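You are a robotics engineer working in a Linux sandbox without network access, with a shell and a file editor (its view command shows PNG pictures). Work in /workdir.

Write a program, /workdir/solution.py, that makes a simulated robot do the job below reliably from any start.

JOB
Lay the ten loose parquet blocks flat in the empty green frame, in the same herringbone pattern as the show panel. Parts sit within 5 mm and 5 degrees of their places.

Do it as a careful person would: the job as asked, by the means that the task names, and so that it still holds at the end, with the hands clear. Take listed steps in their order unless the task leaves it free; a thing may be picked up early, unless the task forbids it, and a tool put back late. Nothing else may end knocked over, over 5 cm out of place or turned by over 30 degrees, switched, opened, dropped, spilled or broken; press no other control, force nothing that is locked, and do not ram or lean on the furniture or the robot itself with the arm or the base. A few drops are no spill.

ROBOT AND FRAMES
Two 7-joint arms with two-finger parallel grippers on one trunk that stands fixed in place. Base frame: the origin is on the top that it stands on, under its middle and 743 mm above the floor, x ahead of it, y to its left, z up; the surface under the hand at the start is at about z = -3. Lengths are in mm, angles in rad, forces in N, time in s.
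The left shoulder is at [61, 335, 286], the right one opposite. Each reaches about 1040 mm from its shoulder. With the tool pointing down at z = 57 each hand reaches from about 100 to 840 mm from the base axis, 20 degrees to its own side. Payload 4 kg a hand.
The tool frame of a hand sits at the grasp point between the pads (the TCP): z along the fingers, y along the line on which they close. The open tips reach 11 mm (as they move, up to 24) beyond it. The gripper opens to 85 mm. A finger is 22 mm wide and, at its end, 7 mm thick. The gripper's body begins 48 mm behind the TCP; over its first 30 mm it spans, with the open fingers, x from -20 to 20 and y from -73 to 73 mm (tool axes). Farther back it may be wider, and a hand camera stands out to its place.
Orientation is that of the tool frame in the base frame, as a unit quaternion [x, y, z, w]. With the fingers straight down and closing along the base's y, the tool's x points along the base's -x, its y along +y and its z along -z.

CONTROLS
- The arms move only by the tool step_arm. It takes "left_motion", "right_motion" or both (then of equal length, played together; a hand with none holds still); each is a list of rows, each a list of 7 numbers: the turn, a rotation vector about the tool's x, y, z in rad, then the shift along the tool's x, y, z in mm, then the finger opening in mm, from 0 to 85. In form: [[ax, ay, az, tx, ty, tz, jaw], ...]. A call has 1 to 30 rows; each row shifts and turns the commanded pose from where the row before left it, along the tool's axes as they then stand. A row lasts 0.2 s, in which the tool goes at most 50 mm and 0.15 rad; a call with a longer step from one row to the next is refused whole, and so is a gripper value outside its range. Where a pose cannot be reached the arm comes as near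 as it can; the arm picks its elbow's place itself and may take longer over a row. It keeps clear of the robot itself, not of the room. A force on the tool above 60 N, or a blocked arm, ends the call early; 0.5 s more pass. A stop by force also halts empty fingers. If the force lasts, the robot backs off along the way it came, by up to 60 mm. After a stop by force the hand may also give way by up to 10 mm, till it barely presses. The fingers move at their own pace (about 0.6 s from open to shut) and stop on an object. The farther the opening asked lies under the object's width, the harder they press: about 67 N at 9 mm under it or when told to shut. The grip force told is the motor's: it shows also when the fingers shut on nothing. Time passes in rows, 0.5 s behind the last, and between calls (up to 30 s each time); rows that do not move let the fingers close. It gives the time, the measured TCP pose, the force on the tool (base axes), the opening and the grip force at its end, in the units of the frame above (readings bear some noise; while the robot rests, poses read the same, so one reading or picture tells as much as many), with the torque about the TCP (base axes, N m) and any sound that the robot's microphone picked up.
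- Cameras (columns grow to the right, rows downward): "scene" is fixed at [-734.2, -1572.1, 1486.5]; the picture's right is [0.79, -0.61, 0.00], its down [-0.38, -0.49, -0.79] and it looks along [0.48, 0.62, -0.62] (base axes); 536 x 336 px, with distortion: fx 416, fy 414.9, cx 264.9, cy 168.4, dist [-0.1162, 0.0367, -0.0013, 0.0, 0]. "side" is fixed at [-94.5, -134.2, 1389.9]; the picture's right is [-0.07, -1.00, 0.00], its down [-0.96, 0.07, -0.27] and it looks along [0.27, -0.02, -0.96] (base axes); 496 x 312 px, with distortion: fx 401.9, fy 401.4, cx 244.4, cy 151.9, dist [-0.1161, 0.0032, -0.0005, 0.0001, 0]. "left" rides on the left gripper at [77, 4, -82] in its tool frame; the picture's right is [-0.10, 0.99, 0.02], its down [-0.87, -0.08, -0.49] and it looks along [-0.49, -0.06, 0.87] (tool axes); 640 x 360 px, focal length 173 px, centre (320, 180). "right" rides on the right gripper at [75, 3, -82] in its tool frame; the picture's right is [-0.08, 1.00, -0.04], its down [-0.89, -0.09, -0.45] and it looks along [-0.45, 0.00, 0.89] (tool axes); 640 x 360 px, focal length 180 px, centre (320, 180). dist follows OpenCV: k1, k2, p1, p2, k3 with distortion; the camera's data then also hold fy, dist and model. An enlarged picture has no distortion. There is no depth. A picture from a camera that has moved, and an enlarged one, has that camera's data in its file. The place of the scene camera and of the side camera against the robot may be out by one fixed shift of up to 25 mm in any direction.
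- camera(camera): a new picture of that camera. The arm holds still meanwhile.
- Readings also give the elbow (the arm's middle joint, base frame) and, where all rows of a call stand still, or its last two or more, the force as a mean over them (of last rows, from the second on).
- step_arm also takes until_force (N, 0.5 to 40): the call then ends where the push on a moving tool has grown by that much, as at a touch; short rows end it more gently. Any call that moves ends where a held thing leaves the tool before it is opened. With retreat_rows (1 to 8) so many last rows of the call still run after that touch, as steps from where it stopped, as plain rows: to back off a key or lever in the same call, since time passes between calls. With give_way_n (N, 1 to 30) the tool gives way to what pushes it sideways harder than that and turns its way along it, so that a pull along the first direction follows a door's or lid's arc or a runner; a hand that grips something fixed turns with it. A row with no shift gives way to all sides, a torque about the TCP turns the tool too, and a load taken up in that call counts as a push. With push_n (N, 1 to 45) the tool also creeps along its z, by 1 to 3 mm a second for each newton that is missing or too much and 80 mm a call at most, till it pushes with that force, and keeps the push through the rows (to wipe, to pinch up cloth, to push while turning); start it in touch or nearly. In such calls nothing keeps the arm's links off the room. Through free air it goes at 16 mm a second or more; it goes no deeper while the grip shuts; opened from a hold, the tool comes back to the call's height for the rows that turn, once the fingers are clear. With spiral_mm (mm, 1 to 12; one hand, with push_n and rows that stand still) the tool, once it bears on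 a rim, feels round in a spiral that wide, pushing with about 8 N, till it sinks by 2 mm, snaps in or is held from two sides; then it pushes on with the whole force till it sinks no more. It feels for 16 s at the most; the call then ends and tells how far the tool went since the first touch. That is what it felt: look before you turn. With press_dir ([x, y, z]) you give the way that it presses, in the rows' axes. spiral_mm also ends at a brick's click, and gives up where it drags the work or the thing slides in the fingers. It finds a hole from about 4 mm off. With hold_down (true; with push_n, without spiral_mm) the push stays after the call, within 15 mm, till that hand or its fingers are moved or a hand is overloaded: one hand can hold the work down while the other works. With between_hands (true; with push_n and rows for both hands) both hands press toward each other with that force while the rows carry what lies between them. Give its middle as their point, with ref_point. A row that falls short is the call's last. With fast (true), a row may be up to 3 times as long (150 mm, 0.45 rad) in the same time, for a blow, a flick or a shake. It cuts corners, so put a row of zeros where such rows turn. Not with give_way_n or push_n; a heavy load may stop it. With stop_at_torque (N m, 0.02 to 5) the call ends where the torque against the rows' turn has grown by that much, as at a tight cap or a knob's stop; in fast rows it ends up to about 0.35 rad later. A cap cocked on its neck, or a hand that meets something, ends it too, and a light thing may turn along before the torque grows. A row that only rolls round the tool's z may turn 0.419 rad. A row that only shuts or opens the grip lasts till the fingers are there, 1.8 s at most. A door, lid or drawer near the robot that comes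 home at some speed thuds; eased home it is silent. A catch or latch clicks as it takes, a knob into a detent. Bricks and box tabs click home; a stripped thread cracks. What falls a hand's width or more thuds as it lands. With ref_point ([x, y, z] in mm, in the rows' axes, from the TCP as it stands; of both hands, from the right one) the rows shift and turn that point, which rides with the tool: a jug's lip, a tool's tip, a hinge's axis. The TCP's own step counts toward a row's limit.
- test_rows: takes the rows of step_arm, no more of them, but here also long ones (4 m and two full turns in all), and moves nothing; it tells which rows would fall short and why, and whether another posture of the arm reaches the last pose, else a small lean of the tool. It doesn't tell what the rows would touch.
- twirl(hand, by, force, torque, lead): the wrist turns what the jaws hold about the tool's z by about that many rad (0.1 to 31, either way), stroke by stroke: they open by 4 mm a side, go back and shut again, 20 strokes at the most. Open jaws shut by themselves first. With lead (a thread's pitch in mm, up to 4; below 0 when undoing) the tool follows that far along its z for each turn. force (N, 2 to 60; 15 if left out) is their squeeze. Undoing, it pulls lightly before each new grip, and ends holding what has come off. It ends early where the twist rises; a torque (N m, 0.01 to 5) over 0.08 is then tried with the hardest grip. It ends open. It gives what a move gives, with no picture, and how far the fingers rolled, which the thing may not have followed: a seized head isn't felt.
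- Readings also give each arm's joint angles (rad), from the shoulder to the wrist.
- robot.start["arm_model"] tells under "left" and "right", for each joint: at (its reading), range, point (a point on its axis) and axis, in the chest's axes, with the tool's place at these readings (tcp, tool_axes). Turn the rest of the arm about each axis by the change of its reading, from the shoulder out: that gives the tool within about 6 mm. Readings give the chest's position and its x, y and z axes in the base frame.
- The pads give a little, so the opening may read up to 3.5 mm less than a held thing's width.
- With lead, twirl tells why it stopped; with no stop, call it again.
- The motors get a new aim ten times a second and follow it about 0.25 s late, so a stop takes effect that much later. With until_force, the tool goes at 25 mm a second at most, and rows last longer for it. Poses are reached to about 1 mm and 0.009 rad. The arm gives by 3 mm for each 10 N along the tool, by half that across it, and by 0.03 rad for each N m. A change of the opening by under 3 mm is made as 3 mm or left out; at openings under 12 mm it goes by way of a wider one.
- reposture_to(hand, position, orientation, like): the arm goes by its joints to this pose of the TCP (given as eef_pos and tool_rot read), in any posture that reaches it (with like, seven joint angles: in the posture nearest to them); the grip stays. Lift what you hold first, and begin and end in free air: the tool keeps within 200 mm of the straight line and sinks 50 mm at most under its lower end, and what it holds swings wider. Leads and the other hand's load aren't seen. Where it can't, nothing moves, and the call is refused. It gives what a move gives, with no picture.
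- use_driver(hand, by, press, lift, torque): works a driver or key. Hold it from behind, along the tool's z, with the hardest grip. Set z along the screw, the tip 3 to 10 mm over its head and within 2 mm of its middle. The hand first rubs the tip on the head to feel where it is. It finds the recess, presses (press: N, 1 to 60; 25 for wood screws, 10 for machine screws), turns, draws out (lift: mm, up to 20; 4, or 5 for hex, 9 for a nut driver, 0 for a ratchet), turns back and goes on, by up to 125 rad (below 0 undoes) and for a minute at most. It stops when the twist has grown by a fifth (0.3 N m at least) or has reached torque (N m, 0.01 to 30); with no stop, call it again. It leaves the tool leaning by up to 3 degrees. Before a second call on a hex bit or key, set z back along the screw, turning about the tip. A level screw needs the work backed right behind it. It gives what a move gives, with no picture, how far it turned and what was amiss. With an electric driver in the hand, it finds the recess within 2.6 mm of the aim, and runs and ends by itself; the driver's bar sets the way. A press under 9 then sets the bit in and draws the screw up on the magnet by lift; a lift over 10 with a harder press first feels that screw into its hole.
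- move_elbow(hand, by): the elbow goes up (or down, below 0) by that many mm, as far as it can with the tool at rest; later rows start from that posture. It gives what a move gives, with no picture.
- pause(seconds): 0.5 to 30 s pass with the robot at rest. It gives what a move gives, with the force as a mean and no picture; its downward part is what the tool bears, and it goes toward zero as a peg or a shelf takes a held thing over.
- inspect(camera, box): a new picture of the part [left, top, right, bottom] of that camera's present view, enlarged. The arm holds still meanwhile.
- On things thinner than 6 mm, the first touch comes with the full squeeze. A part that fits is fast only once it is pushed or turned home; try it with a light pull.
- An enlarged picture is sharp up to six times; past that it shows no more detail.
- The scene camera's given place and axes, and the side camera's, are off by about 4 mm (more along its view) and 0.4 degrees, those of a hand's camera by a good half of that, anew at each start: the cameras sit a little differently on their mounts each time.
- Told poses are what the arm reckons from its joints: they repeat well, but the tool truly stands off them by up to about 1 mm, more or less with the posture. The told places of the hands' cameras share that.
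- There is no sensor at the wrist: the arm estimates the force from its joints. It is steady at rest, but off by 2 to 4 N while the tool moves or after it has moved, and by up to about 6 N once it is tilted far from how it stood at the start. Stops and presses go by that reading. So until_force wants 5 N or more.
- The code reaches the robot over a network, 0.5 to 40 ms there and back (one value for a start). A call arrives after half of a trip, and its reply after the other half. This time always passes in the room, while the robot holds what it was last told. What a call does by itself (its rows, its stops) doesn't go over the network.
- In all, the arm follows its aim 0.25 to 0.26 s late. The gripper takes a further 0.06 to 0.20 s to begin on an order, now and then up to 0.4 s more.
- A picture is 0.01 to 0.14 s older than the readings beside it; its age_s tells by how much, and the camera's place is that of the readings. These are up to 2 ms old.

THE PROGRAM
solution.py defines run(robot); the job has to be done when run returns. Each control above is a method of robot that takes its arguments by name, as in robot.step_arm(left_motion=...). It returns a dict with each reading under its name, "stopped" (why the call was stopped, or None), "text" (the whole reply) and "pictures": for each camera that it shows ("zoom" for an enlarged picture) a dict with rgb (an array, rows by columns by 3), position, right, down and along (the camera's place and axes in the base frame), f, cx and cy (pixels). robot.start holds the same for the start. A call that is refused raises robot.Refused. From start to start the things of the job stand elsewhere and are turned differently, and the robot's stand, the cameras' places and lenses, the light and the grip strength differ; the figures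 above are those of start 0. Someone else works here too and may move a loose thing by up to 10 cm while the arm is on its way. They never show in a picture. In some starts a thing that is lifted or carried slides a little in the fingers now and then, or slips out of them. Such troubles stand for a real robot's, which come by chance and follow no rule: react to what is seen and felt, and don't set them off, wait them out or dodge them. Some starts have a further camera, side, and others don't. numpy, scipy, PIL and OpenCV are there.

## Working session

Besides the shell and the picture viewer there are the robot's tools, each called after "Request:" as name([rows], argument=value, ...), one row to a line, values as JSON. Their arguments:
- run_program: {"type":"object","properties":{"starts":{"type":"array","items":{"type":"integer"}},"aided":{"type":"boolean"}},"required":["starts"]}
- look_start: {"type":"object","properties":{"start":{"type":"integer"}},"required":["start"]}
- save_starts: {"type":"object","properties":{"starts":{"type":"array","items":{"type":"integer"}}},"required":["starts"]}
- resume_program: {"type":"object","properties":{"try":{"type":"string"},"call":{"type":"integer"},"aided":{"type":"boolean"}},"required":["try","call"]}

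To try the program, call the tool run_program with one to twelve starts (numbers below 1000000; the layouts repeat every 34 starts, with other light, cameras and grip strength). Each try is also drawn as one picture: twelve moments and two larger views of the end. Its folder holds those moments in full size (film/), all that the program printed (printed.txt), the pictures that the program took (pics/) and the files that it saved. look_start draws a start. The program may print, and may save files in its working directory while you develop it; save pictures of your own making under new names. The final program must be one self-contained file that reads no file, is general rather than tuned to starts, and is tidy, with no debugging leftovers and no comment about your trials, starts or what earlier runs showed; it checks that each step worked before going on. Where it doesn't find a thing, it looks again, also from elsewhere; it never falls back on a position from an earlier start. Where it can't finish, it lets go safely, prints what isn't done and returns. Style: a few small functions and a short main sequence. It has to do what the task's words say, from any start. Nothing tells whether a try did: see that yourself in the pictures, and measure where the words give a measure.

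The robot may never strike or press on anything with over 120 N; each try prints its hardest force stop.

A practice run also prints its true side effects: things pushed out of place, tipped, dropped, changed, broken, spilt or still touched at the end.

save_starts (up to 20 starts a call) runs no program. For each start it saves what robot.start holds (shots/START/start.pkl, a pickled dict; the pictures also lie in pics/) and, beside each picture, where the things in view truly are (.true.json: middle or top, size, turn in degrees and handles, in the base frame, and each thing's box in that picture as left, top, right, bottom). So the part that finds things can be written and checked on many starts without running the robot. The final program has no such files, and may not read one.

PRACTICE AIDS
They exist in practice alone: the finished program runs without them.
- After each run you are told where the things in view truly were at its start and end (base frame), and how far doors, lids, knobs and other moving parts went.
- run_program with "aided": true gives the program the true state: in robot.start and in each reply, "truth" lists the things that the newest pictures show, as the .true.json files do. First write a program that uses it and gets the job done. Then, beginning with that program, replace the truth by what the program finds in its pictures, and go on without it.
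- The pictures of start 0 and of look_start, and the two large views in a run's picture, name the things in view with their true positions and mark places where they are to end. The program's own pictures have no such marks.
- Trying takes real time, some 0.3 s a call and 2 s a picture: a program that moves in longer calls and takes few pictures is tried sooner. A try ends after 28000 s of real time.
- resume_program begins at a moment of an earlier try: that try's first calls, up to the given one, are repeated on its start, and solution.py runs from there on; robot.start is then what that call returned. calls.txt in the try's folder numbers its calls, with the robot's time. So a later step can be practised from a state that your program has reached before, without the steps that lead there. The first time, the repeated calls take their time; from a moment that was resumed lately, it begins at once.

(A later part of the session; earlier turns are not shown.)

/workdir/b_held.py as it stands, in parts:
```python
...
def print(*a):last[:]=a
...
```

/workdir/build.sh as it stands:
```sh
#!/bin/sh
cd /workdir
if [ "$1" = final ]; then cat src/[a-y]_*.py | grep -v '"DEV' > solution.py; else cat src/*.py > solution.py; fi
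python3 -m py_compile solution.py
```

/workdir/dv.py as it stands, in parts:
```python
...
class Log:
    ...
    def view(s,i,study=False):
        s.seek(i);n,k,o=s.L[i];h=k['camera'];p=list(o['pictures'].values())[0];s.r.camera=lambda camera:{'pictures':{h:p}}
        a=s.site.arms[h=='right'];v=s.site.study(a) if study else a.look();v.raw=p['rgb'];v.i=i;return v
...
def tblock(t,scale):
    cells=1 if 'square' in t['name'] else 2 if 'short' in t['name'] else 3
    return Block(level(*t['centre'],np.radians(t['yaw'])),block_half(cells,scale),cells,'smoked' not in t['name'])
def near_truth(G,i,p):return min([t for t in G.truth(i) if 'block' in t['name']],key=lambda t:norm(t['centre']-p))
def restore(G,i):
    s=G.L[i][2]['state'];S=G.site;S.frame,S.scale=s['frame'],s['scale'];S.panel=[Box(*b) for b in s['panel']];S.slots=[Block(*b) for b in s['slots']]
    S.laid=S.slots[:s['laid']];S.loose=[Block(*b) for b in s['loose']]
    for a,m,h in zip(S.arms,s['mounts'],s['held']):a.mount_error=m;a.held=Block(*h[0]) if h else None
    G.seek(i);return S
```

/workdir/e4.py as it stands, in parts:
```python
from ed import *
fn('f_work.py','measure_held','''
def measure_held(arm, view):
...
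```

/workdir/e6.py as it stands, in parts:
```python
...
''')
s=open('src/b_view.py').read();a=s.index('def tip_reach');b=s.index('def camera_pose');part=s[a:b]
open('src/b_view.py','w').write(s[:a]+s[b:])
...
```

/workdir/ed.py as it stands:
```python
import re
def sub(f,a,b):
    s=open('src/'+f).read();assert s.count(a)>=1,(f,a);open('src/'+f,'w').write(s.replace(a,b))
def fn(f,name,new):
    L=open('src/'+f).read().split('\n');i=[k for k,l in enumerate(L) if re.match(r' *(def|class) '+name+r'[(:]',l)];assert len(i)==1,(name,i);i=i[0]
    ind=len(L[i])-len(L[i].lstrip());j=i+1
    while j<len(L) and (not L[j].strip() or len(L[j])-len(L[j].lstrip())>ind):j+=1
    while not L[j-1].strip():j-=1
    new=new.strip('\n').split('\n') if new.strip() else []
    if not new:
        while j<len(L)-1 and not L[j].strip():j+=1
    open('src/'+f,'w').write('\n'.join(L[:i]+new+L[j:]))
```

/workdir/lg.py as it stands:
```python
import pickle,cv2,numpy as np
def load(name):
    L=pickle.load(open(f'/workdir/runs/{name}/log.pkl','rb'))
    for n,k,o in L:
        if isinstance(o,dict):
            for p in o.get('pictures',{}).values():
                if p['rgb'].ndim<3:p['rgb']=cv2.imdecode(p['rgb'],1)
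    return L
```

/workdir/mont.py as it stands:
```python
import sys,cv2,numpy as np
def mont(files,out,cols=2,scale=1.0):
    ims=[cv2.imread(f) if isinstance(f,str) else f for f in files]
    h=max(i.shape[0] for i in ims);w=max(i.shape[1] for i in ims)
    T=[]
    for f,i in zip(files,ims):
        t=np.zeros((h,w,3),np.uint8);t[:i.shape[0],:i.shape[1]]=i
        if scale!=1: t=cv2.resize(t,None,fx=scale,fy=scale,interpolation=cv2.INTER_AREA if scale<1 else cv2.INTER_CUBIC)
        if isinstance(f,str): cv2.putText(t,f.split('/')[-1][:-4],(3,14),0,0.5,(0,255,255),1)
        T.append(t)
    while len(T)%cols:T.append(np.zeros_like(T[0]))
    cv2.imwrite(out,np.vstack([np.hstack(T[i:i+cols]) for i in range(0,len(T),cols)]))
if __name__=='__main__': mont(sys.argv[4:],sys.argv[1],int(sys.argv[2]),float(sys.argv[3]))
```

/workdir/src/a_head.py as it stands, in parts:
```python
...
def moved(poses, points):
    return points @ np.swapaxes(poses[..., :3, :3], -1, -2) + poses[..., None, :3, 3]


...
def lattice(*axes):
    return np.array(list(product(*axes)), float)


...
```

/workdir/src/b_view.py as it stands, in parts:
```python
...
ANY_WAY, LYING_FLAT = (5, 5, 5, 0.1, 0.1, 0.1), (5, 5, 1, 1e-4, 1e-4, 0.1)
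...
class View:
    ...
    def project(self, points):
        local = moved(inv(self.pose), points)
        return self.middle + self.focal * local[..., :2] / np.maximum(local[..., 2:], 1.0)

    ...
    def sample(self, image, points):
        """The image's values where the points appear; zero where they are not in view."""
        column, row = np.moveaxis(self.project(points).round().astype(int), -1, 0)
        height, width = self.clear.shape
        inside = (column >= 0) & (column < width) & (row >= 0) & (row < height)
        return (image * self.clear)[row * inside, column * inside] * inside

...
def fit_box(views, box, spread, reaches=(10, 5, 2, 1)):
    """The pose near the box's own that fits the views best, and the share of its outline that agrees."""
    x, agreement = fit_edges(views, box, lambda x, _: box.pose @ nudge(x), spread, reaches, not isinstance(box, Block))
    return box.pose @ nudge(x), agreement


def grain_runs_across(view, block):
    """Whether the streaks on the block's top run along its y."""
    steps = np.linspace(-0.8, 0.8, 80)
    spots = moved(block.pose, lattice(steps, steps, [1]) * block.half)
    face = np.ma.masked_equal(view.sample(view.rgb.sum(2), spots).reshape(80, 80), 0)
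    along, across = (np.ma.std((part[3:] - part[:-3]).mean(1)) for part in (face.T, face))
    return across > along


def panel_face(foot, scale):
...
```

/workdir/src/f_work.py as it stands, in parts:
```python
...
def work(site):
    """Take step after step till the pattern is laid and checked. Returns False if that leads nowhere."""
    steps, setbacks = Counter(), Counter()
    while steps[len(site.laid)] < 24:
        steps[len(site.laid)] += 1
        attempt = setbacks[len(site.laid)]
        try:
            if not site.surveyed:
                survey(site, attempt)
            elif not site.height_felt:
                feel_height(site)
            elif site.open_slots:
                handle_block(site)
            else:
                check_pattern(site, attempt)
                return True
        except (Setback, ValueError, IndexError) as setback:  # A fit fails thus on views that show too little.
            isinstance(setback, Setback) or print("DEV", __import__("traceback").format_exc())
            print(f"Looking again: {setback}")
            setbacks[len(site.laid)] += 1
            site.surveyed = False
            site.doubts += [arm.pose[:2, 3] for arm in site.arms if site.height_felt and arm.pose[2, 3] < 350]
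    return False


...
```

Request:
run_program(starts=[65,66,67,114,116,117,119,120,121,122,124,128])

```text
start 65: the program ran to its end; ended at 459 s after 313 calls; force stops 0; side effects: none; picture: runs/017_start65/film.png
truly, at the start (base frame, mm): long smoked oak block middle [407.0, -12.0, 10.0], turned -114.0 degrees; long oak block middle [300.0, -12.0, 10.0], turned -96.0 degrees; long oak block middle [313.0, -599.0, 10.0], turned 80.0 degrees; short smoked oak block middle [132.0, -595.0, 10.0], turned -79.0 degrees; long oak block middle [467.0, -731.0, 10.0], turned 177.0 degrees; square smoked oak block middle [169.0, -367.0, 10.0], turned -68.0 degrees; square smoked oak block middle [506.0, -556.0, 10.0], turned -10.0 degrees; short smoked oak block middle [604.0, -504.0, 10.0], turned -50.0 degrees; long oak block middle [537.0, 118.0, 10.0], turned -145.0 degrees; long smoked oak block middle [69.0, -95.0, 10.0], turned 16.0 degrees; show panel middle [614.0, -229.0, 126.0], turned -70.0 degrees; glide carton middle [714.0, -818.0, 28.0], turned -130.0 degrees; parquet frame middle [345.0, -266.0, 12.0], turned -85.0 degrees
truly, at the end (base frame, mm): long smoked oak block middle [356.0, -146.0, 21.0], turned -175.0 degrees; long oak block middle [267.0, -201.0, 21.0], turned -85.0 degrees; long oak block middle [318.0, -243.0, 21.0], turned 95.0 degrees; short smoked oak block middle [303.0, -338.0, 21.0], turned 5.0 degrees; long oak block middle [369.0, -285.0, 21.0], turned -85.0 degrees; square smoked oak block middle [412.0, -234.0, 21.0], turned 5.0 degrees; square smoked oak block middle [276.0, -294.0, 21.0], turned -175.0 degrees; short smoked oak block middle [385.0, -190.0, 21.0], turned 5.0 degrees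; long oak block middle [421.0, -328.0, 21.0], turned 95.0 degrees; long smoked oak block middle [332.0, -384.0, 21.0], turned 6.0 degrees
All ten blocks are laid as the panel shows.

start 66: the program ran to its end; ended at 598 s after 376 calls; force stops 0; side effects: none; picture: runs/017_start66/film.png
truly, at the start (base frame, mm): long smoked oak block middle [35.0, 208.0, 5.0], turned 169.0 degrees; long oak block middle [421.0, -235.0, 5.0], turned 106.0 degrees; long oak block middle [216.0, 300.0, 5.0], turned -70.0 degrees; short smoked oak block middle [254.0, -217.0, 5.0], turned 141.0 degrees; long oak block middle [341.0, 326.0, 5.0], turned -94.0 degrees; square smoked oak block middle [263.0, -335.0, 5.0], turned -87.0 degrees; square smoked oak block middle [183.0, -385.0, 5.0], turned -33.0 degrees; short smoked oak block middle [149.0, -216.0, 5.0], turned -136.0 degrees; long oak block middle [444.0, 364.0, 5.0], turned -86.0 degrees; long smoked oak block middle [543.0, -250.0, 5.0], turned -97.0 degrees; show panel middle [612.0, 55.0, 126.0], turned -99.0 degrees; parquet frame middle [318.0, 30.0, 7.0], turned -87.0 degrees; wax carton middle [649.0, 645.0, 57.0], turned 71.0 degrees
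truly, at the end (base frame, mm): long smoked oak block middle [299.0, -98.0, 18.0], turned -177.0 degrees; long oak block middle [290.0, 56.0, 18.0], turned 93.0 degrees; long oak block middle [236.0, 104.0, 18.0], turned -87.0 degrees; short smoked oak block middle [365.0, 112.0, 18.0], turned -177.0 degrees; long oak block middle [399.0, -42.0, 18.0], turned -87.0 degrees; square smoked oak block middle [242.0, 2.0, 18.0], turned 3.0 degrees; square smoked oak block middle [392.0, 62.0, 18.0], turned 3.0 degrees; short smoked oak block middle [271.0, -48.0, 18.0], turned -177.0 degrees; long oak block middle [344.0, 8.0, 18.0], turned -87.0 degrees; long smoked oak block middle [335.0, 161.0, 18.0], turned 3.0 degrees; show panel middle [612.0, 55.0, 126.0], turned -99.0 degrees; parquet frame middle [318.0, 30.0, 7.0], turned -87.0 degrees
Looking again: a block slipped out of the right hand
Looking again: a block slipped out of the left hand
All ten blocks are laid as the panel shows.

start 67: the program ran to its end; ended at 566 s after 389 calls; force stops 0; side effects: none; picture: runs/017_start67/film.png
truly, at the start (base frame, mm): long smoked oak block middle [145.0, -64.0, 9.0], turned 115.0 degrees; long oak block middle [537.0, 575.0, 9.0], turned -75.0 degrees; long oak block middle [203.0, 577.0, 9.0], turned -72.0 degrees; short smoked oak block middle [212.0, 24.0, 9.0], turned -94.0 degrees; long oak block middle [493.0, -88.0, 9.0], turned -21.0 degrees; square smoked oak block middle [240.0, -77.0, 9.0], turned -178.0 degrees; square smoked oak block middle [40.0, 127.0, 9.0], turned 87.0 degrees; short smoked oak block middle [331.0, 27.0, 9.0], turned -92.0 degrees; long oak block middle [478.0, 359.0, 9.0], turned -82.0 degrees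; long smoked oak block middle [341.0, 628.0, 9.0], turned -121.0 degrees; wax carton middle [668.0, 877.0, 61.0], turned -86.0 degrees; show panel middle [634.0, 260.0, 126.0], turned -92.0 degrees; parquet frame middle [305.0, 280.0, 11.0], turned -90.0 degrees
truly, at the end (base frame, mm): long smoked oak block middle [280.0, 155.0, 22.0], turned -179.0 degrees; long oak block middle [329.0, 257.0, 22.0], turned -90.0 degrees; long oak block middle [278.0, 307.0, 22.0], turned -90.0 degrees; short smoked oak block middle [353.0, 358.0, 22.0], turned 0.0 degrees; long oak block middle [228.0, 357.0, 22.0], turned -90.0 degrees; square smoked oak block middle [228.0, 256.0, 22.0], turned -90.0 degrees; square smoked oak block middle [379.0, 308.0, 22.0], turned -180.0 degrees; short smoked oak block middle [254.0, 206.0, 22.0], turned 0.0 degrees; long oak block middle [380.0, 206.0, 22.0], turned -89.0 degrees; long smoked oak block middle [328.0, 408.0, 22.0], turned -180.0 degrees
All ten blocks are laid as the panel shows.

start 114: the program ran to its end; ended at 448 s after 305 calls; force stops 0; side effects: none; picture: runs/017_start114/film.png
truly, at the start (base frame, mm): long smoked oak block middle [554.0, -134.0, 10.0], turned -45.0 degrees; long oak block middle [723.0, -264.0, 10.0], turned -12.0 degrees; long oak block middle [362.0, 239.0, 10.0], turned 21.0 degrees; short smoked oak block middle [128.0, 42.0, 10.0], turned -80.0 degrees; long oak block middle [222.0, 109.0, 10.0], turned -54.0 degrees; square smoked oak block middle [392.0, -529.0, 10.0], turned -3.0 degrees; square smoked oak block middle [460.0, -588.0, 10.0], turned -85.0 degrees; short smoked oak block middle [578.0, -331.0, 10.0], turned 150.0 degrees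; long oak block middle [684.0, -440.0, 10.0], turned 125.0 degrees; long smoked oak block middle [68.0, -162.0, 10.0], turned 83.0 degrees; show panel middle [608.0, 60.0, 143.0], turned -51.0 degrees; parquet frame middle [349.0, -152.0, 13.0], turned -51.0 degrees
truly, at the end (base frame, mm): long smoked oak block middle [409.0, -265.0, 23.0], turned -140.0 degrees; long oak block middle [382.0, -155.0, 23.0], turned -50.0 degrees; long oak block middle [455.0, -161.0, 23.0], turned -51.0 degrees; short smoked oak block middle [356.0, -241.0, 23.0], turned -141.0 degrees; long oak block middle [242.0, -141.0, 23.0], turned -51.0 degrees; square smoked oak block middle [389.0, -84.0, 23.0], turned 39.0 degrees; square smoked oak block middle [305.0, -219.0, 23.0], turned -141.0 degrees; short smoked oak block middle [338.0, -61.0, 23.0], turned -141.0 degrees; long oak block middle [312.0, -148.0, 23.0], turned 129.0 degrees; long smoked oak block middle [288.0, -38.0, 23.0], turned 39.0 degrees; show panel middle [608.0, 60.0, 143.0], turned -51.0 degrees
All ten blocks are laid as the panel shows.

start 116: the program ran to its end; ended at 467 s after 296 calls; force stops 0; side effects: none; picture: runs/017_start116/film.png
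truly, at the start (base frame, mm): long smoked oak block middle [231.0, -256.0, 8.0], turned 124.0 degrees; long oak block middle [517.0, 497.0, 8.0], turned -109.0 degrees; long oak block middle [333.0, -53.0, 8.0], turned -92.0 degrees; short smoked oak block middle [158.0, -83.0, 8.0], turned 94.0 degrees; long oak block middle [215.0, 512.0, 8.0], turned 174.0 degrees; square smoked oak block middle [-23.0, -129.0, 8.0], turned 46.0 degrees; square smoked oak block middle [456.0, 55.0, 8.0], turned 88.0 degrees; short smoked oak block middle [79.0, 461.0, 8.0], turned -139.0 degrees; long oak block middle [490.0, -70.0, 8.0], turned -37.0 degrees; long smoked oak block middle [416.0, 580.0, 8.0], turned 90.0 degrees; show panel middle [610.0, 205.0, 127.0], turned -93.0 degrees; parquet frame middle [275.0, 220.0, 10.0], turned -93.0 degrees
truly, at the end (base frame, mm): long smoked oak block middle [306.0, 347.0, 21.0], turned 177.0 degrees; long oak block middle [298.0, 195.0, 21.0], turned -92.0 degrees; long oak block middle [249.0, 248.0, 21.0], turned -93.0 degrees; short smoked oak block middle [328.0, 296.0, 21.0], turned -3.0 degrees; long oak block middle [201.0, 301.0, 21.0], turned 87.0 degrees; square smoked oak block middle [351.0, 244.0, 21.0], turned 177.0 degrees; square smoked oak block middle [197.0, 199.0, 21.0], turned -3.0 degrees; short smoked oak block middle [220.0, 148.0, 21.0], turned 177.0 degrees; long oak block middle [348.0, 143.0, 21.0], turned -93.0 degrees; long smoked oak block middle [243.0, 96.0, 21.0], turned -3.0 degrees
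All ten blocks are laid as the panel shows.

start 117: the program ran to its end; ended at 500 s after 321 calls; force stops 0; side effects: none; picture: runs/017_start117/film.png
truly, at the start (base frame, mm): long smoked oak block middle [427.0, 2.0, 11.0], turned -83.0 degrees; long oak block middle [69.0, 531.0, 11.0], turned 140.0 degrees; long oak block middle [251.0, 505.0, 11.0], turned -92.0 degrees; short smoked oak block middle [579.0, 500.0, 11.0], turned -178.0 degrees; long oak block middle [346.0, 502.0, 11.0], turned -110.0 degrees; square smoked oak block middle [29.0, 119.0, 11.0], turned 1.0 degrees; square smoked oak block middle [102.0, -127.0, 11.0], turned 90.0 degrees; short smoked oak block middle [397.0, -176.0, 11.0], turned -34.0 degrees; long oak block middle [319.0, -54.0, 11.0], turned 68.0 degrees; long smoked oak block middle [234.0, -255.0, 11.0], turned 45.0 degrees; show panel middle [596.0, 206.0, 143.0], turned -94.0 degrees; parquet frame middle [262.0, 232.0, 13.0], turned -94.0 degrees; wax carton middle [671.0, 797.0, 57.0], turned -90.0 degrees
truly, at the end (base frame, mm): long smoked oak block middle [298.0, 360.0, 24.0], turned 176.0 degrees; long oak block middle [334.0, 150.0, 24.0], turned -94.0 degrees; long oak block middle [237.0, 261.0, 24.0], turned -94.0 degrees; short smoked oak block middle [204.0, 160.0, 24.0], turned -4.0 degrees; long oak block middle [285.0, 206.0, 24.0], turned -94.0 degrees; square smoked oak block middle [182.0, 213.0, 24.0], turned -4.0 degrees; square smoked oak block middle [342.0, 254.0, 24.0], turned 176.0 degrees; short smoked oak block middle [320.0, 307.0, 24.0], turned -4.0 degrees; long oak block middle [190.0, 316.0, 24.0], turned 86.0 degrees; long smoked oak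 block middle [226.0, 106.0, 24.0], turned -4.0 degrees
All ten blocks are laid as the panel shows.

start 119: the program ran to its end; ended at 485 s after 296 calls; force stops 0; side effects: none; picture: runs/017_start119/film.png
truly, at the start (base frame, mm): long smoked oak block middle [497.0, 473.0, 6.0], turned -146.0 degrees; long oak block middle [120.0, -139.0, 6.0], turned -38.0 degrees; long oak block middle [334.0, -171.0, 6.0], turned 30.0 degrees; short smoked oak block middle [283.0, 468.0, 6.0], turned -78.0 degrees; long oak block middle [240.0, -79.0, 6.0], turned -53.0 degrees; square smoked oak block middle [-61.0, 94.0, 6.0], turned -24.0 degrees; square smoked oak block middle [410.0, 37.0, 6.0], turned 174.0 degrees; short smoked oak block middle [102.0, 74.0, 6.0], turned -99.0 degrees; long oak block middle [757.0, 335.0, 6.0], turned 150.0 degrees; long smoked oak block middle [595.0, 389.0, 6.0], turned -144.0 degrees; show panel middle [623.0, 36.0, 133.0], turned -131.0 degrees; parquet frame middle [355.0, 224.0, 8.0], turned -131.0 degrees
truly, at the end (base frame, mm): long smoked oak block middle [461.0, 305.0, 19.0], turned 139.0 degrees; long oak block middle [357.0, 190.0, 19.0], turned 49.0 degrees; long oak block middle [348.0, 335.0, 19.0], turned -131.0 degrees; short smoked oak block middle [265.0, 202.0, 19.0], turned -41.0 degrees; long oak block middle [352.0, 263.0, 19.0], turned -131.0 degrees; square smoked oak block middle [430.0, 196.0, 19.0], turned 139.0 degrees; square smoked oak block middle [280.0, 258.0, 19.0], turned 139.0 degrees; short smoked oak block middle [446.0, 250.0, 19.0], turned -41.0 degrees; long oak block middle [364.0, 116.0, 19.0], turned 49.0 degrees; long smoked oak block middle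 [250.0, 146.0, 19.0], turned -41.0 degrees
All ten blocks are laid as the panel shows.

start 120: the program ran to its end; ended at 625 s after 366 calls; force stops 0; side effects: none; picture: runs/017_start120/film.png
truly, at the start (base frame, mm): long smoked oak block middle [475.0, -233.0, 2.0], turned -34.0 degrees; long oak block middle [324.0, -268.0, 2.0], turned -55.0 degrees; long oak block middle [213.0, 326.0, 2.0], turned -167.0 degrees; short smoked oak block middle [164.0, -233.0, 2.0], turned 91.0 degrees; long oak block middle [412.0, 237.0, 2.0], turned 164.0 degrees; square smoked oak block middle [254.0, -387.0, 2.0], turned 158.0 degrees; square smoked oak block middle [459.0, -109.0, 2.0], turned -160.0 degrees; short smoked oak block middle [-26.0, 268.0, 2.0], turned 89.0 degrees; long oak block middle [378.0, -407.0, 2.0], turned 173.0 degrees; long smoked oak block middle [396.0, 416.0, 2.0], turned -91.0 degrees; show panel middle [616.0, 52.0, 131.0], turned -89.0 degrees; parquet frame middle [282.0, 45.0, 3.0], turned -89.0 degrees; glide carton middle [634.0, -504.0, 20.0], turned -67.0 degrees
truly, at the end (base frame, mm): long smoked oak block middle [302.0, 161.0, 13.0], turned 1.0 degrees; long oak block middle [210.0, 113.0, 13.0], turned -89.0 degrees; long oak block middle [352.0, -21.0, 13.0], turned 92.0 degrees; short smoked oak block middle [326.0, 116.0, 13.0], turned -179.0 degrees; long oak block middle [257.0, 69.0, 13.0], turned 91.0 degrees; square smoked oak block middle [349.0, 71.0, 13.0], turned -178.0 degrees; square smoked oak block middle [212.0, 22.0, 13.0], turned -179.0 degrees; short smoked oak block middle [236.0, -23.0, 13.0], turned 1.0 degrees; long oak block middle [304.0, 24.0, 13.0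], turned -89.0 degrees; long smoked oak block middle [260.0, -70.0, 13.0], turned -179.0 degrees; show panel middle [616.0, 52.0, 131.0], turned -89.0 degrees
Looking again: a block slipped out of the right hand
Looking again: a block slipped out of the left hand
All ten blocks are laid as the panel shows.

start 121: the program ran to its end; ended at 527 s after 328 calls; force stops 0; side effects: none; picture: runs/017_start121/film.png
truly, at the start (base frame, mm): long smoked oak block middle [464.0, -427.0, 6.0], turned -158.0 degrees; long oak block middle [213.0, 302.0, 6.0], turned -55.0 degrees; long oak block middle [89.0, 153.0, 6.0], turned 82.0 degrees; short smoked oak block middle [178.0, -269.0, 6.0], turned 92.0 degrees; long oak block middle [619.0, -199.0, 6.0], turned 145.0 degrees; square smoked oak block middle [227.0, -394.0, 6.0], turned 149.0 degrees; square smoked oak block middle [95.0, -106.0, 6.0], turned 77.0 degrees; short smoked oak block middle [402.0, -211.0, 6.0], turned -78.0 degrees; long oak block middle [487.0, 279.0, 6.0], turned 6.0 degrees; long smoked oak block middle [343.0, 363.0, 6.0], turned -84.0 degrees; show panel middle [593.0, 74.0, 126.0], turned -80.0 degrees; parquet frame middle [323.0, 36.0, 8.0], turned -85.0 degrees
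truly, at the end (base frame, mm): long smoked oak block middle [309.0, -82.0, 18.0], turned -175.0 degrees; long oak block middle [347.0, 17.0, 18.0], turned -85.0 degrees; long oak block middle [295.0, 59.0, 18.0], turned 95.0 degrees; short smoked oak block middle [281.0, -37.0, 18.0], turned 5.0 degrees; long oak block middle [244.0, 102.0, 18.0], turned -85.0 degrees; square smoked oak block middle [390.0, 69.0, 18.0], turned -175.0 degrees; square smoked oak block middle [253.0, 7.0, 18.0], turned -175.0 degrees; short smoked oak block middle [362.0, 114.0, 18.0], turned -175.0 degrees; long oak block middle [401.0, -25.0, 18.0], turned -85.0 degrees; long smoked oak block middle [334.0, 158.0, 18.0], turned -175.0 degrees; show panel middle [593.0, 74.0, 126.0], turned -80.0 degrees; parquet frame middle [323.0, 37.0, 8.0], turned -85.0 degrees
Looking again: a block slipped out of the left hand
All ten blocks are laid as the panel shows.

start 122: the program ran to its end; ended at 452 s after 294 calls; force stops 0; side effects: none; picture: runs/017_start122/film.png
truly, at the start (base frame, mm): long smoked oak block middle [352.0, -320.0, 1.0], turned -56.0 degrees; long oak block middle [514.0, -262.0, 1.0], turned 85.0 degrees; long oak block middle [300.0, 360.0, 1.0], turned -28.0 degrees; short smoked oak block middle [161.0, -256.0, 1.0], turned 149.0 degrees; long oak block middle [347.0, 204.0, 1.0], turned -129.0 degrees; square smoked oak block middle [232.0, -448.0, 1.0], turned 30.0 degrees; square smoked oak block middle [488.0, -480.0, 1.0], turned -114.0 degrees; short smoked oak block middle [152.0, 192.0, 1.0], turned -17.0 degrees; long oak block middle [475.0, 277.0, 1.0], turned -84.0 degrees; long smoked oak block middle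 [595.0, -415.0, 1.0], turned 4.0 degrees; show panel middle [669.0, -57.0, 131.0], turned -84.0 degrees; parquet frame middle [339.0, -52.0, 3.0], turned -87.0 degrees
truly, at the end (base frame, mm): long smoked oak block middle [356.0, 67.0, 13.0], turned 3.0 degrees; long oak block middle [412.0, -118.0, 13.0], turned 92.0 degrees; long oak block middle [362.0, -72.0, 13.0], turned -87.0 degrees; short smoked oak block middle [295.0, -122.0, 13.0], turned -177.0 degrees; long oak block middle [313.0, -28.0, 13.0], turned -87.0 degrees; square smoked oak block middle [406.0, -23.0, 13.0], turned -177.0 degrees; square smoked oak block middle [269.0, -77.0, 13.0], turned 3.0 degrees; short smoked oak block middle [381.0, 22.0, 13.0], turned 3.0 degrees; long oak block middle [265.0, 15.0, 13.0], turned -87.0 degrees; long smoked oak block middle [320.0, -169.0, 13.0], turned 3.0 degrees
All ten blocks are laid as the panel shows.

start 124: the program ran to its end; ended at 518 s after 333 calls; force stops 0; side effects: none; picture: runs/017_start124/film.png
truly, at the start (base frame, mm): long smoked oak block middle [481.0, 154.0, 10.0], turned 76.0 degrees; long oak block middle [196.0, 8.0, 10.0], turned 105.0 degrees; long oak block middle [258.0, 536.0, 10.0], turned -137.0 degrees; short smoked oak block middle [406.0, 509.0, 10.0], turned -8.0 degrees; long oak block middle [500.0, 348.0, 10.0], turned 87.0 degrees; square smoked oak block middle [55.0, 178.0, 10.0], turned -138.0 degrees; square smoked oak block middle [263.0, -180.0, 10.0], turned 89.0 degrees; short smoked oak block middle [488.0, -63.0, 10.0], turned -151.0 degrees; long oak block middle [122.0, 538.0, 10.0], turned -99.0 degrees; long smoked oak block middle [401.0, -21.0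, 10.0], turned 63.0 degrees; parquet frame middle [328.0, 260.0, 12.0], turned -96.0 degrees; show panel middle [661.0, 223.0, 136.0], turned -96.0 degrees
truly, at the end (base frame, mm): long smoked oak block middle [292.0, 148.0, 22.0], turned -6.0 degrees; long oak block middle [266.0, 339.0, 22.0], turned 84.0 degrees; long oak block middle [348.0, 237.0, 22.0], turned 84.0 degrees; short smoked oak block middle [273.0, 198.0, 22.0], turned -6.0 degrees; long oak block middle [306.0, 288.0, 22.0], turned 84.0 degrees; square smoked oak block middle [255.0, 246.0, 22.0], turned 174.0 degrees; square smoked oak block middle [399.0, 278.0, 22.0], turned 174.0 degrees; short smoked oak block middle [382.0, 326.0, 22.0], turned 174.0 degrees; long oak block middle [391.0, 184.0, 22.0], turned -96.0 degrees; long smoked oak block middle [363.0, 375.0, 22.0], turned 174.0 degrees
Looking again: a block slipped out of the right hand
All ten blocks are laid as the panel shows.

start 128: the program ran to its end; ended at 862 s after 491 calls; force stops 0; side effects: none; picture: runs/017_start128/film.png
truly, at the start (base frame, mm): long smoked oak block middle [542.0, 289.0, 6.0], turned -46.0 degrees; long oak block middle [532.0, -355.0, 6.0], turned 115.0 degrees; long oak block middle [373.0, 257.0, 6.0], turned -70.0 degrees; short smoked oak block middle [398.0, -268.0, 6.0], turned 114.0 degrees; long oak block middle [185.0, 277.0, 6.0], turned -101.0 degrees; square smoked oak block middle [14.0, -113.0, 6.0], turned -155.0 degrees; square smoked oak block middle [466.0, -153.0, 6.0], turned 110.0 degrees; short smoked oak block middle [243.0, -279.0, 6.0], turned 53.0 degrees; long oak block middle [315.0, -458.0, 6.0], turned 143.0 degrees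; long smoked oak block middle [480.0, 85.0, 6.0], turned -79.0 degrees; show panel middle [643.0, -20.0, 126.0], turned -87.0 degrees; parquet frame middle [304.0, -12.0, 8.0], turned -89.0 degrees; wax carton middle [599.0, 582.0, 58.0], turned -101.0 degrees
truly, at the end (base frame, mm): long smoked oak block middle [327.0, 107.0, 18.0], turned 1.0 degrees; long oak block middle [279.0, 13.0, 18.0], turned -89.0 degrees; long oak block middle [231.0, 59.0, 18.0], turned -89.0 degrees; short smoked oak block middle [350.0, 61.0, 18.0], turned -179.0 degrees; long oak block middle [376.0, -80.0, 18.0], turned 91.0 degrees; square smoked oak block middle [375.0, 14.0, 18.0], turned -179.0 degrees; square smoked oak block middle [233.0, -35.0, 18.0], turned -179.0 degrees; short smoked oak block middle [257.0, -82.0, 18.0], turned 1.0 degrees; long oak block middle [326.0, -33.0, 18.0], turned -89.0 degrees; long smoked oak block middle [281.0, -128.0, 18.0], turned -179.0 degrees; parquet frame middle [304.0, -12.0, 8.0], turned -89.0 degrees; show panel middle [643.0, -20.0, 126.0], turned -87.0 degrees
Looking again: a block slipped out of the right hand
Looking again: a block slipped out of the left hand
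Looking again: a block slipped out of the right hand
Looking again: a block slipped out of the left hand
All ten blocks are laid as the panel shows.
```

Request:
save_starts(starts=[65,66,67,114,116,117,119,120,121,122,124,128])

```text
shots/65: start.pkl, pics/000_scene.true.json, pics/000_right.true.json, pics/000_left.true.json, pics/000_side.true.json
shots/66: start.pkl, pics/000_scene.true.json, pics/000_right.true.json, pics/000_left.true.json, pics/000_side.true.json
shots/67: start.pkl, pics/000_scene.true.json, pics/000_right.true.json, pics/000_left.true.json, pics/000_side.true.json
shots/114: start.pkl, pics/000_scene.true.json, pics/000_right.true.json, pics/000_left.true.json, pics/000_side.true.json
shots/116: start.pkl, pics/000_scene.true.json, pics/000_right.true.json, pics/000_left.true.json, pics/000_side.true.json
shots/117: start.pkl, pics/000_scene.true.json, pics/000_right.true.json, pics/000_left.true.json, pics/000_side.true.json
shots/119: start.pkl, pics/000_scene.true.json, pics/000_right.true.json, pics/000_left.true.json, pics/000_side.true.json
shots/120: start.pkl, pics/000_scene.true.json, pics/000_right.true.json, pics/000_left.true.json, pics/000_side.true.json
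shots/121: start.pkl, pics/000_scene.true.json, pics/000_right.true.json, pics/000_left.true.json, pics/000_side.true.json
shots/122: start.pkl, pics/000_scene.true.json, pics/000_right.true.json, pics/000_left.true.json, pics/000_side.true.json
shots/124: start.pkl, pics/000_scene.true.json, pics/000_right.true.json, pics/000_left.true.json, pics/000_side.true.json
shots/128: start.pkl, pics/000_scene.true.json, pics/000_right.true.json, pics/000_left.true.json, pics/000_side.true.json
```

```bash
cd /workdir; cat > m017.txt <<'E'
65 356 -146 -175 267 -201 -85 318 -243 95 303 -338 5 369 -285 -85 412 -234 5 276 -294 -175 385 -190 5 421 -328 95 332 -384 6
66 299 -98 -177 290 56 93 236 104 -87 365 112 -177 399 -42 -87 242 2 3 392 62 3 271 -48 -177 344 8 -87 335 161 3
67 280 155 -179 329 257 -90 278 307 -90 353 358 0 228 357 -90 228 256 -90 379 308 -180 254 206 0 380 206 -89 328 408 -180
114 409 -265 -140 382 -155 -50 455 -161 -51 356 -241 -141 242 -141 -51 389 -84 39 305 -219 -141 338 -61 -141 312 -148 129 288 -38 39
116 306 347 177 298 195 -92 249 248 -93 328 296 -3 201 301 87 351 244 177 197 199 -3 220 148 177 348 143 -93 243 96 -3
117 298 360 176 334 150 -94 237 261 -94 204 160 -4 285 206 -94 182 213 -4 342 254 176 320 307 -4 190 316 86 226 106 -4
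119 461 305 139 357 190 49 348 335 -131 265 202 -41 352 263 -131 430 196 139 280 258 139 446 250 -41 364 116 49 250 146 -41
120 302 161 1 210 113 -89 352 -21 92 326 116 -179 257 69 91 349 71 -178 212 22 -179 236 -23 1 304 24 -89 260 -70 -179
121 309 -82 -175 347 17 -85 295 59 95 281 -37 5 244 102 -85 390 69 -175 253 7 -175 362 114 -175 401 -25 -85 334 158 -175
122 356 67 3 412 -118 92 362 -72 -87 295 -122 -177 313 -28 -87 406 -23 -177 269 -77 3 381 22 3 265 15 -87 320 -169 3
124 292 148 -6 266 339 84 348 237 84 273 198 -6 306 288 84 255 246 174 399 278 174 382 326 174 391 184 -96 363 375 174
128 327 107 1 279 13 -89 231 59 -89 350 61 -179 376 -80 91 375 14 -179 233 -35 -179 257 -82 1 326 -33 -89 281 -128 -179
E
cat > meas.py <<'E'
import sys,json,glob,numpy as np
P={'L':[(-5,1),(5,-1)],'O':[(-3,-3),(-1,-1),(1,1),(3,3)],'S':[(-3,2),(3,-2)],'Q':[(-1,3),(1,-3)]}
for l in open(sys.argv[1]):
    s,*v=map(int,l.split());v=np.reshape(v,(10,3))
    T=[]
    for f in glob.glob(f'shots/{s}/**/*.true.json',recursive=True):
        j=json.load(open(f));T+=j if isinstance(j,list) else [x for y in j.values() if isinstance(y,list) for x in y]
    f=[t for t in T if 'frame' in t['name']][0];h=f['size'][0]/324.4*24;a=np.radians(f['yaw']);R=np.array([[np.cos(a),-np.sin(a)],[np.sin(a),np.cos(a)]])
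    e=[min(np.linalg.norm((b[:2]-np.array(f['centre'][:2]))@R-np.array(p)*h) for p in P[k]) for k,b in zip('LOOSOQQSOL',v)]
    y=[abs((b[2]-f['yaw']-90*(k!='O')+90)%180-90) for k,b in zip('LOOSOQQSOL',v)]
    print(s,'worst mm',round(max(e),1),'deg',max(y))
E
python3 meas.py m017.txt; ls runs/017_start67/pics | grep zoom.png
```

```text
65 worst mm 2.8 deg 1.0
66 worst mm 2.9 deg 0.0
67 worst mm 3.4 deg 90.0
114 worst mm 3.0 deg 1.0
116 worst mm 3.7 deg 1.0
117 worst mm 2.1 deg 0.0
119 worst mm 3.6 deg 0.0
120 worst mm 2.5 deg 1.0
121 worst mm 4.2 deg 0.0
122 worst mm 2.8 deg 1.0
124 worst mm 3.2 deg 0.0
128 worst mm 3.1 deg 0.0
008_zoom.png
011_zoom.png
015_zoom.png
021_zoom.png
024_zoom.png
028_zoom.png
204_zoom.png
342_zoom.png
```

```bash
cd /workdir && python3 mont.py v/m.png 2 1 runs/017_start67/pics/204_zoom.png runs/017_start67/pics/342_zoom.png; cat > t55.py <<'E'
exec(open('dv.py').read())
real=print;print=lambda *a:0;E=[]
for d in sorted(glob.glob(f'runs/01[1234]_*')):
    G=Log(d[5:])
    for i in G.pics[12:]:
        if G.L[i][0]=='inspect':
            S=restore(G,i-1);v=G.view(i-1);t=near_truth(G,i-1,v.tool[:3,3]-(0,0,80))
            if 'square' not in t['name'] or min(t['tilt'],180-t['tilt'])>2:continue
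            b=tblock(t,S.scale);b.pose=fit_box([v],b,LYING_FLAT,(7,4,2,1))[0];z=G.view(i)
            steps=np.linspace(-1,1,200);sp=z.project(moved(b.pose,lattice(steps,steps,[1])*b.half))
            E.append((d[5:].replace('start',''),i,np.stack([ndimage.map_coordinates(z.rgb[...,k]*z.clear,sp.T[::-1],order=0) for k in range(3)],-1).reshape(200,200,3),grain_runs_across(z,b)))
pickle.dump(E,open('grain.pkl','wb'));real(len(E),[(e[0],e[1]) for e in E if e[3]])
E
python3 t55.py
```

```text
Traceback (most recent call last):
  File "/workdir/t55.py", line 7, in <module>
    S=restore(G,i-1);v=G.view(i-1);t=near_truth(G,i-1,v.tool[:3,3]-(0,0,80))
                                     ~~~~~~~~~~^^^^^^^^^^^^^^^^^^^^^^^^^^^^^
  File "<string>", line 39, in near_truth
ValueError: min() iterable argument is empty
```

View /workdir/v/m.png

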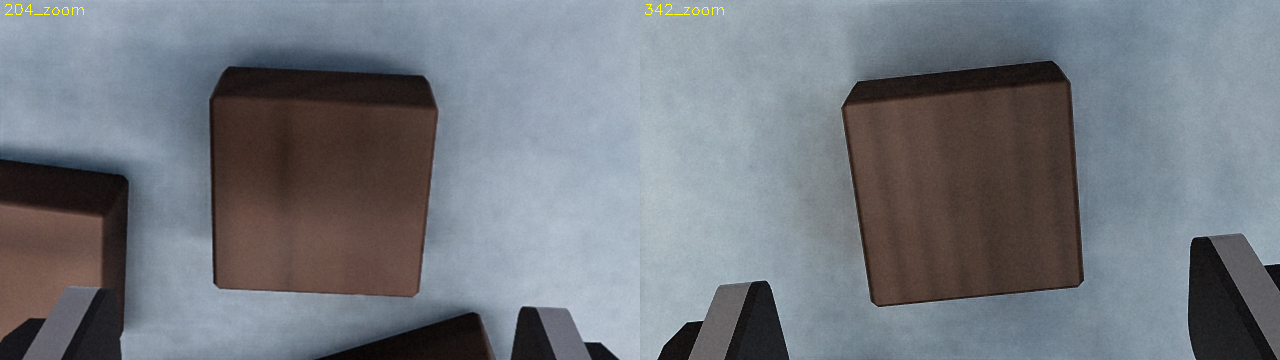

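```bash
cd /workdir && sed -i "s/if G.L\[i\]\[0\]=='inspect':/if G.L[i][0]=='inspect' and any('block' in t['name'] for t in G.truth(i-1)):/" t55.py && python3 t55.py; cat > t56.py <<'E'
exec(open('dv.py').read())
E=pickle.load(open('grain.pkl','rb'))
for f,c in (('204',[(210,98),(437,109),(421,295),(214,288)]),('342',[(842,107),(1070,84),(1083,286),(873,305)])):
    im=cv2.GaussianBlur(cv2.imread(f'runs/017_start67/pics/{f}_zoom.png')[...,::-1].astype('f4'),(0,0),.7)
    E.append(('67',f,cv2.warpPerspective(im,cv2.getPerspectiveTransform(np.float32(c),np.float32([(0,0),(199,0),(199,199),(0,199)])),(200,200),flags=cv2.INTER_NEAREST),0))
def old(face):
    face=face[20:180:2,20:180:2];return [np.ma.std((p[3:]-p[:-3]).mean(1)) for p in (face.T,face)]
def second(k,n=2,m=20,norm_=np.ma.std):
    def f(face):
        face=np.ma.log(face[m:200-m:n,m:200-m:n]);return [norm_((p[2*k:]+p[:-2*k]-2*p[k:-k]).mean(1)) for p in (face.T,face)]
    return f
mab=lambda x:np.ma.abs(x).mean()
for name,f in dict(old=old,s2=second(2),s3=second(3),s4=second(4),s5=second(5),f6=second(6,1),f8=second(8,1),w6=second(6,1,12),w8=second(8,1,12),a4=second(4,2,20,mab),a8=second(8,1,20,mab),a6=second(6,1,20,mab)).items():
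    r=np.array([np.divide(*f(np.ma.masked_equal(e[2].sum(2),0))) for e in E]);o=np.argsort(r)
    print(name,np.median(r).round(1),r[-2:],[(E[k][0],E[k][1],float(r[k].round(2))) for k in o[:4]])
mont([np.clip(E[k][2][...,::-1]*1.7,0,255).astype('u1') for k in o[:12]],'v/m.png',6,1)
E
python3 t56.py
```

```text
103 []
old nan [0.99  nan] [('67', '204', 0.99), ('012_12', 438, 1.37), ('012_14', 459, 1.5), ('011_3', 210, 1.53)]
s2 nan [1.63  nan] [('011_8', 641, 1.11), ('014_36', 83, 1.22), ('011_8', 601, 1.35), ('014_44', 110, 1.37)]
s3 nan [2.2 nan] [('011_8', 601, 1.48), ('014_36', 83, 1.66), ('011_8', 641, 1.81), ('013_30', 373, 2.08)]
s4 nan [2.66  nan] [('011_8', 601, 1.99), ('014_36', 83, 2.11), ('012_12', 457, 2.53), ('014_44', 110, 2.65)]
s5 nan [2.69  nan] [('011_8', 601, 2.52), ('014_36', 83, 2.63), ('67', '204', 2.69), ('012_12', 457, 2.72)]
f6 nan [2.24  nan] [('011_8', 601, 1.54), ('014_36', 83, 1.6), ('011_8', 641, 1.76), ('014_44', 110, 2.0)]
f8 nan [2.7 nan] [('011_8', 601, 2.0), ('014_36', 83, 2.05), ('012_12', 457, 2.46), ('014_44', 110, 2.53)]
w6 nan [2.33  nan] [('012_14', 459, 1.15), ('014_36', 83, 1.66), ('011_8', 601, 1.66), ('011_8', 641, 1.68)]
w8 nan [2.78  nan] [('012_14', 459, 1.72), ('014_36', 83, 2.13), ('011_8', 601, 2.19), ('011_8', 641, 2.35)]
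a4 nan [2.1 nan] [('011_8', 601, 1.82), ('014_36', 83, 1.94), ('67', '204', 2.1), ('014_44', 110, 2.25)]
a8 nan [2.09  nan] [('011_8', 601, 1.84), ('014_36', 83, 1.85), ('67', '204', 2.09), ('014_44', 110, 2.17)]
a6 nan [1.74  nan] [('014_36', 83, 1.38), ('011_8', 601, 1.39), ('011_8', 641, 1.61), ('014_44', 110, 1.72)]/workdir/t56.py:14: RuntimeWarning: invalid value encountered in divide
  r=np.array([np.divide(*f(np.ma.masked_equal(e[2].sum(2),0))) for e in E]);o=np.argsort(r)
/workdir/t56.py:14: UserWarning: Warning: converting a masked element to nan.
  r=np.array([np.divide(*f(np.ma.masked_equal(e[2].sum(2),0))) for e in E]);o=np.argsort(r)
```

View /workdir/v/m.png

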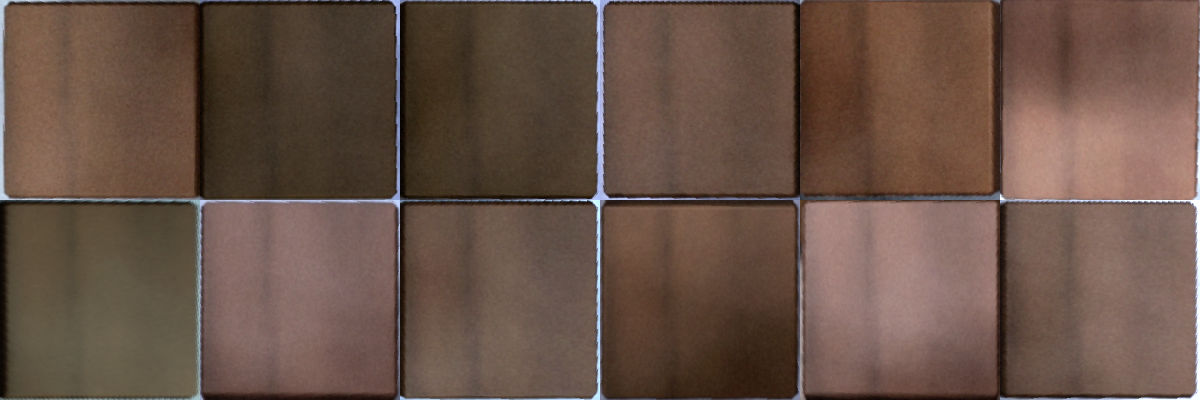

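```bash
cd /workdir && cat > e7.py <<'E'
from ed import *
fn('b_view.py','grain_runs_across','''
def grain_runs_across(view, block):
    """Whether the streaks on the block's top run along its y. Second differences leave out broad shading."""
    steps = np.linspace(-0.8, 0.8, 80)
    spots = moved(block.pose, lattice(steps, steps, [1]) * block.half)
    face = np.ma.log(view.sample(view.rgb.sum(2), spots).reshape(80, 80))
    along, across = (np.ma.std((part[10:] - 2 * part[5:-5] + part[:-10]).mean(1)) for part in (face.T, face))
    return across > along
''')
sub('f_work.py','# A fit fails thus on views that show too little.','# Fits raise these on views that show too little.')
E
python3 e7.py; ./build.sh final; cp solution.py final_v2.py; cp grain.pkl g0.pkl; sed 's/01\[1234\]_/014_/' t55.py > t57.py; python3 t57.py; mv g0.pkl grain.pkl; awk 'length>120' solution.py
```

```text
28 []
```

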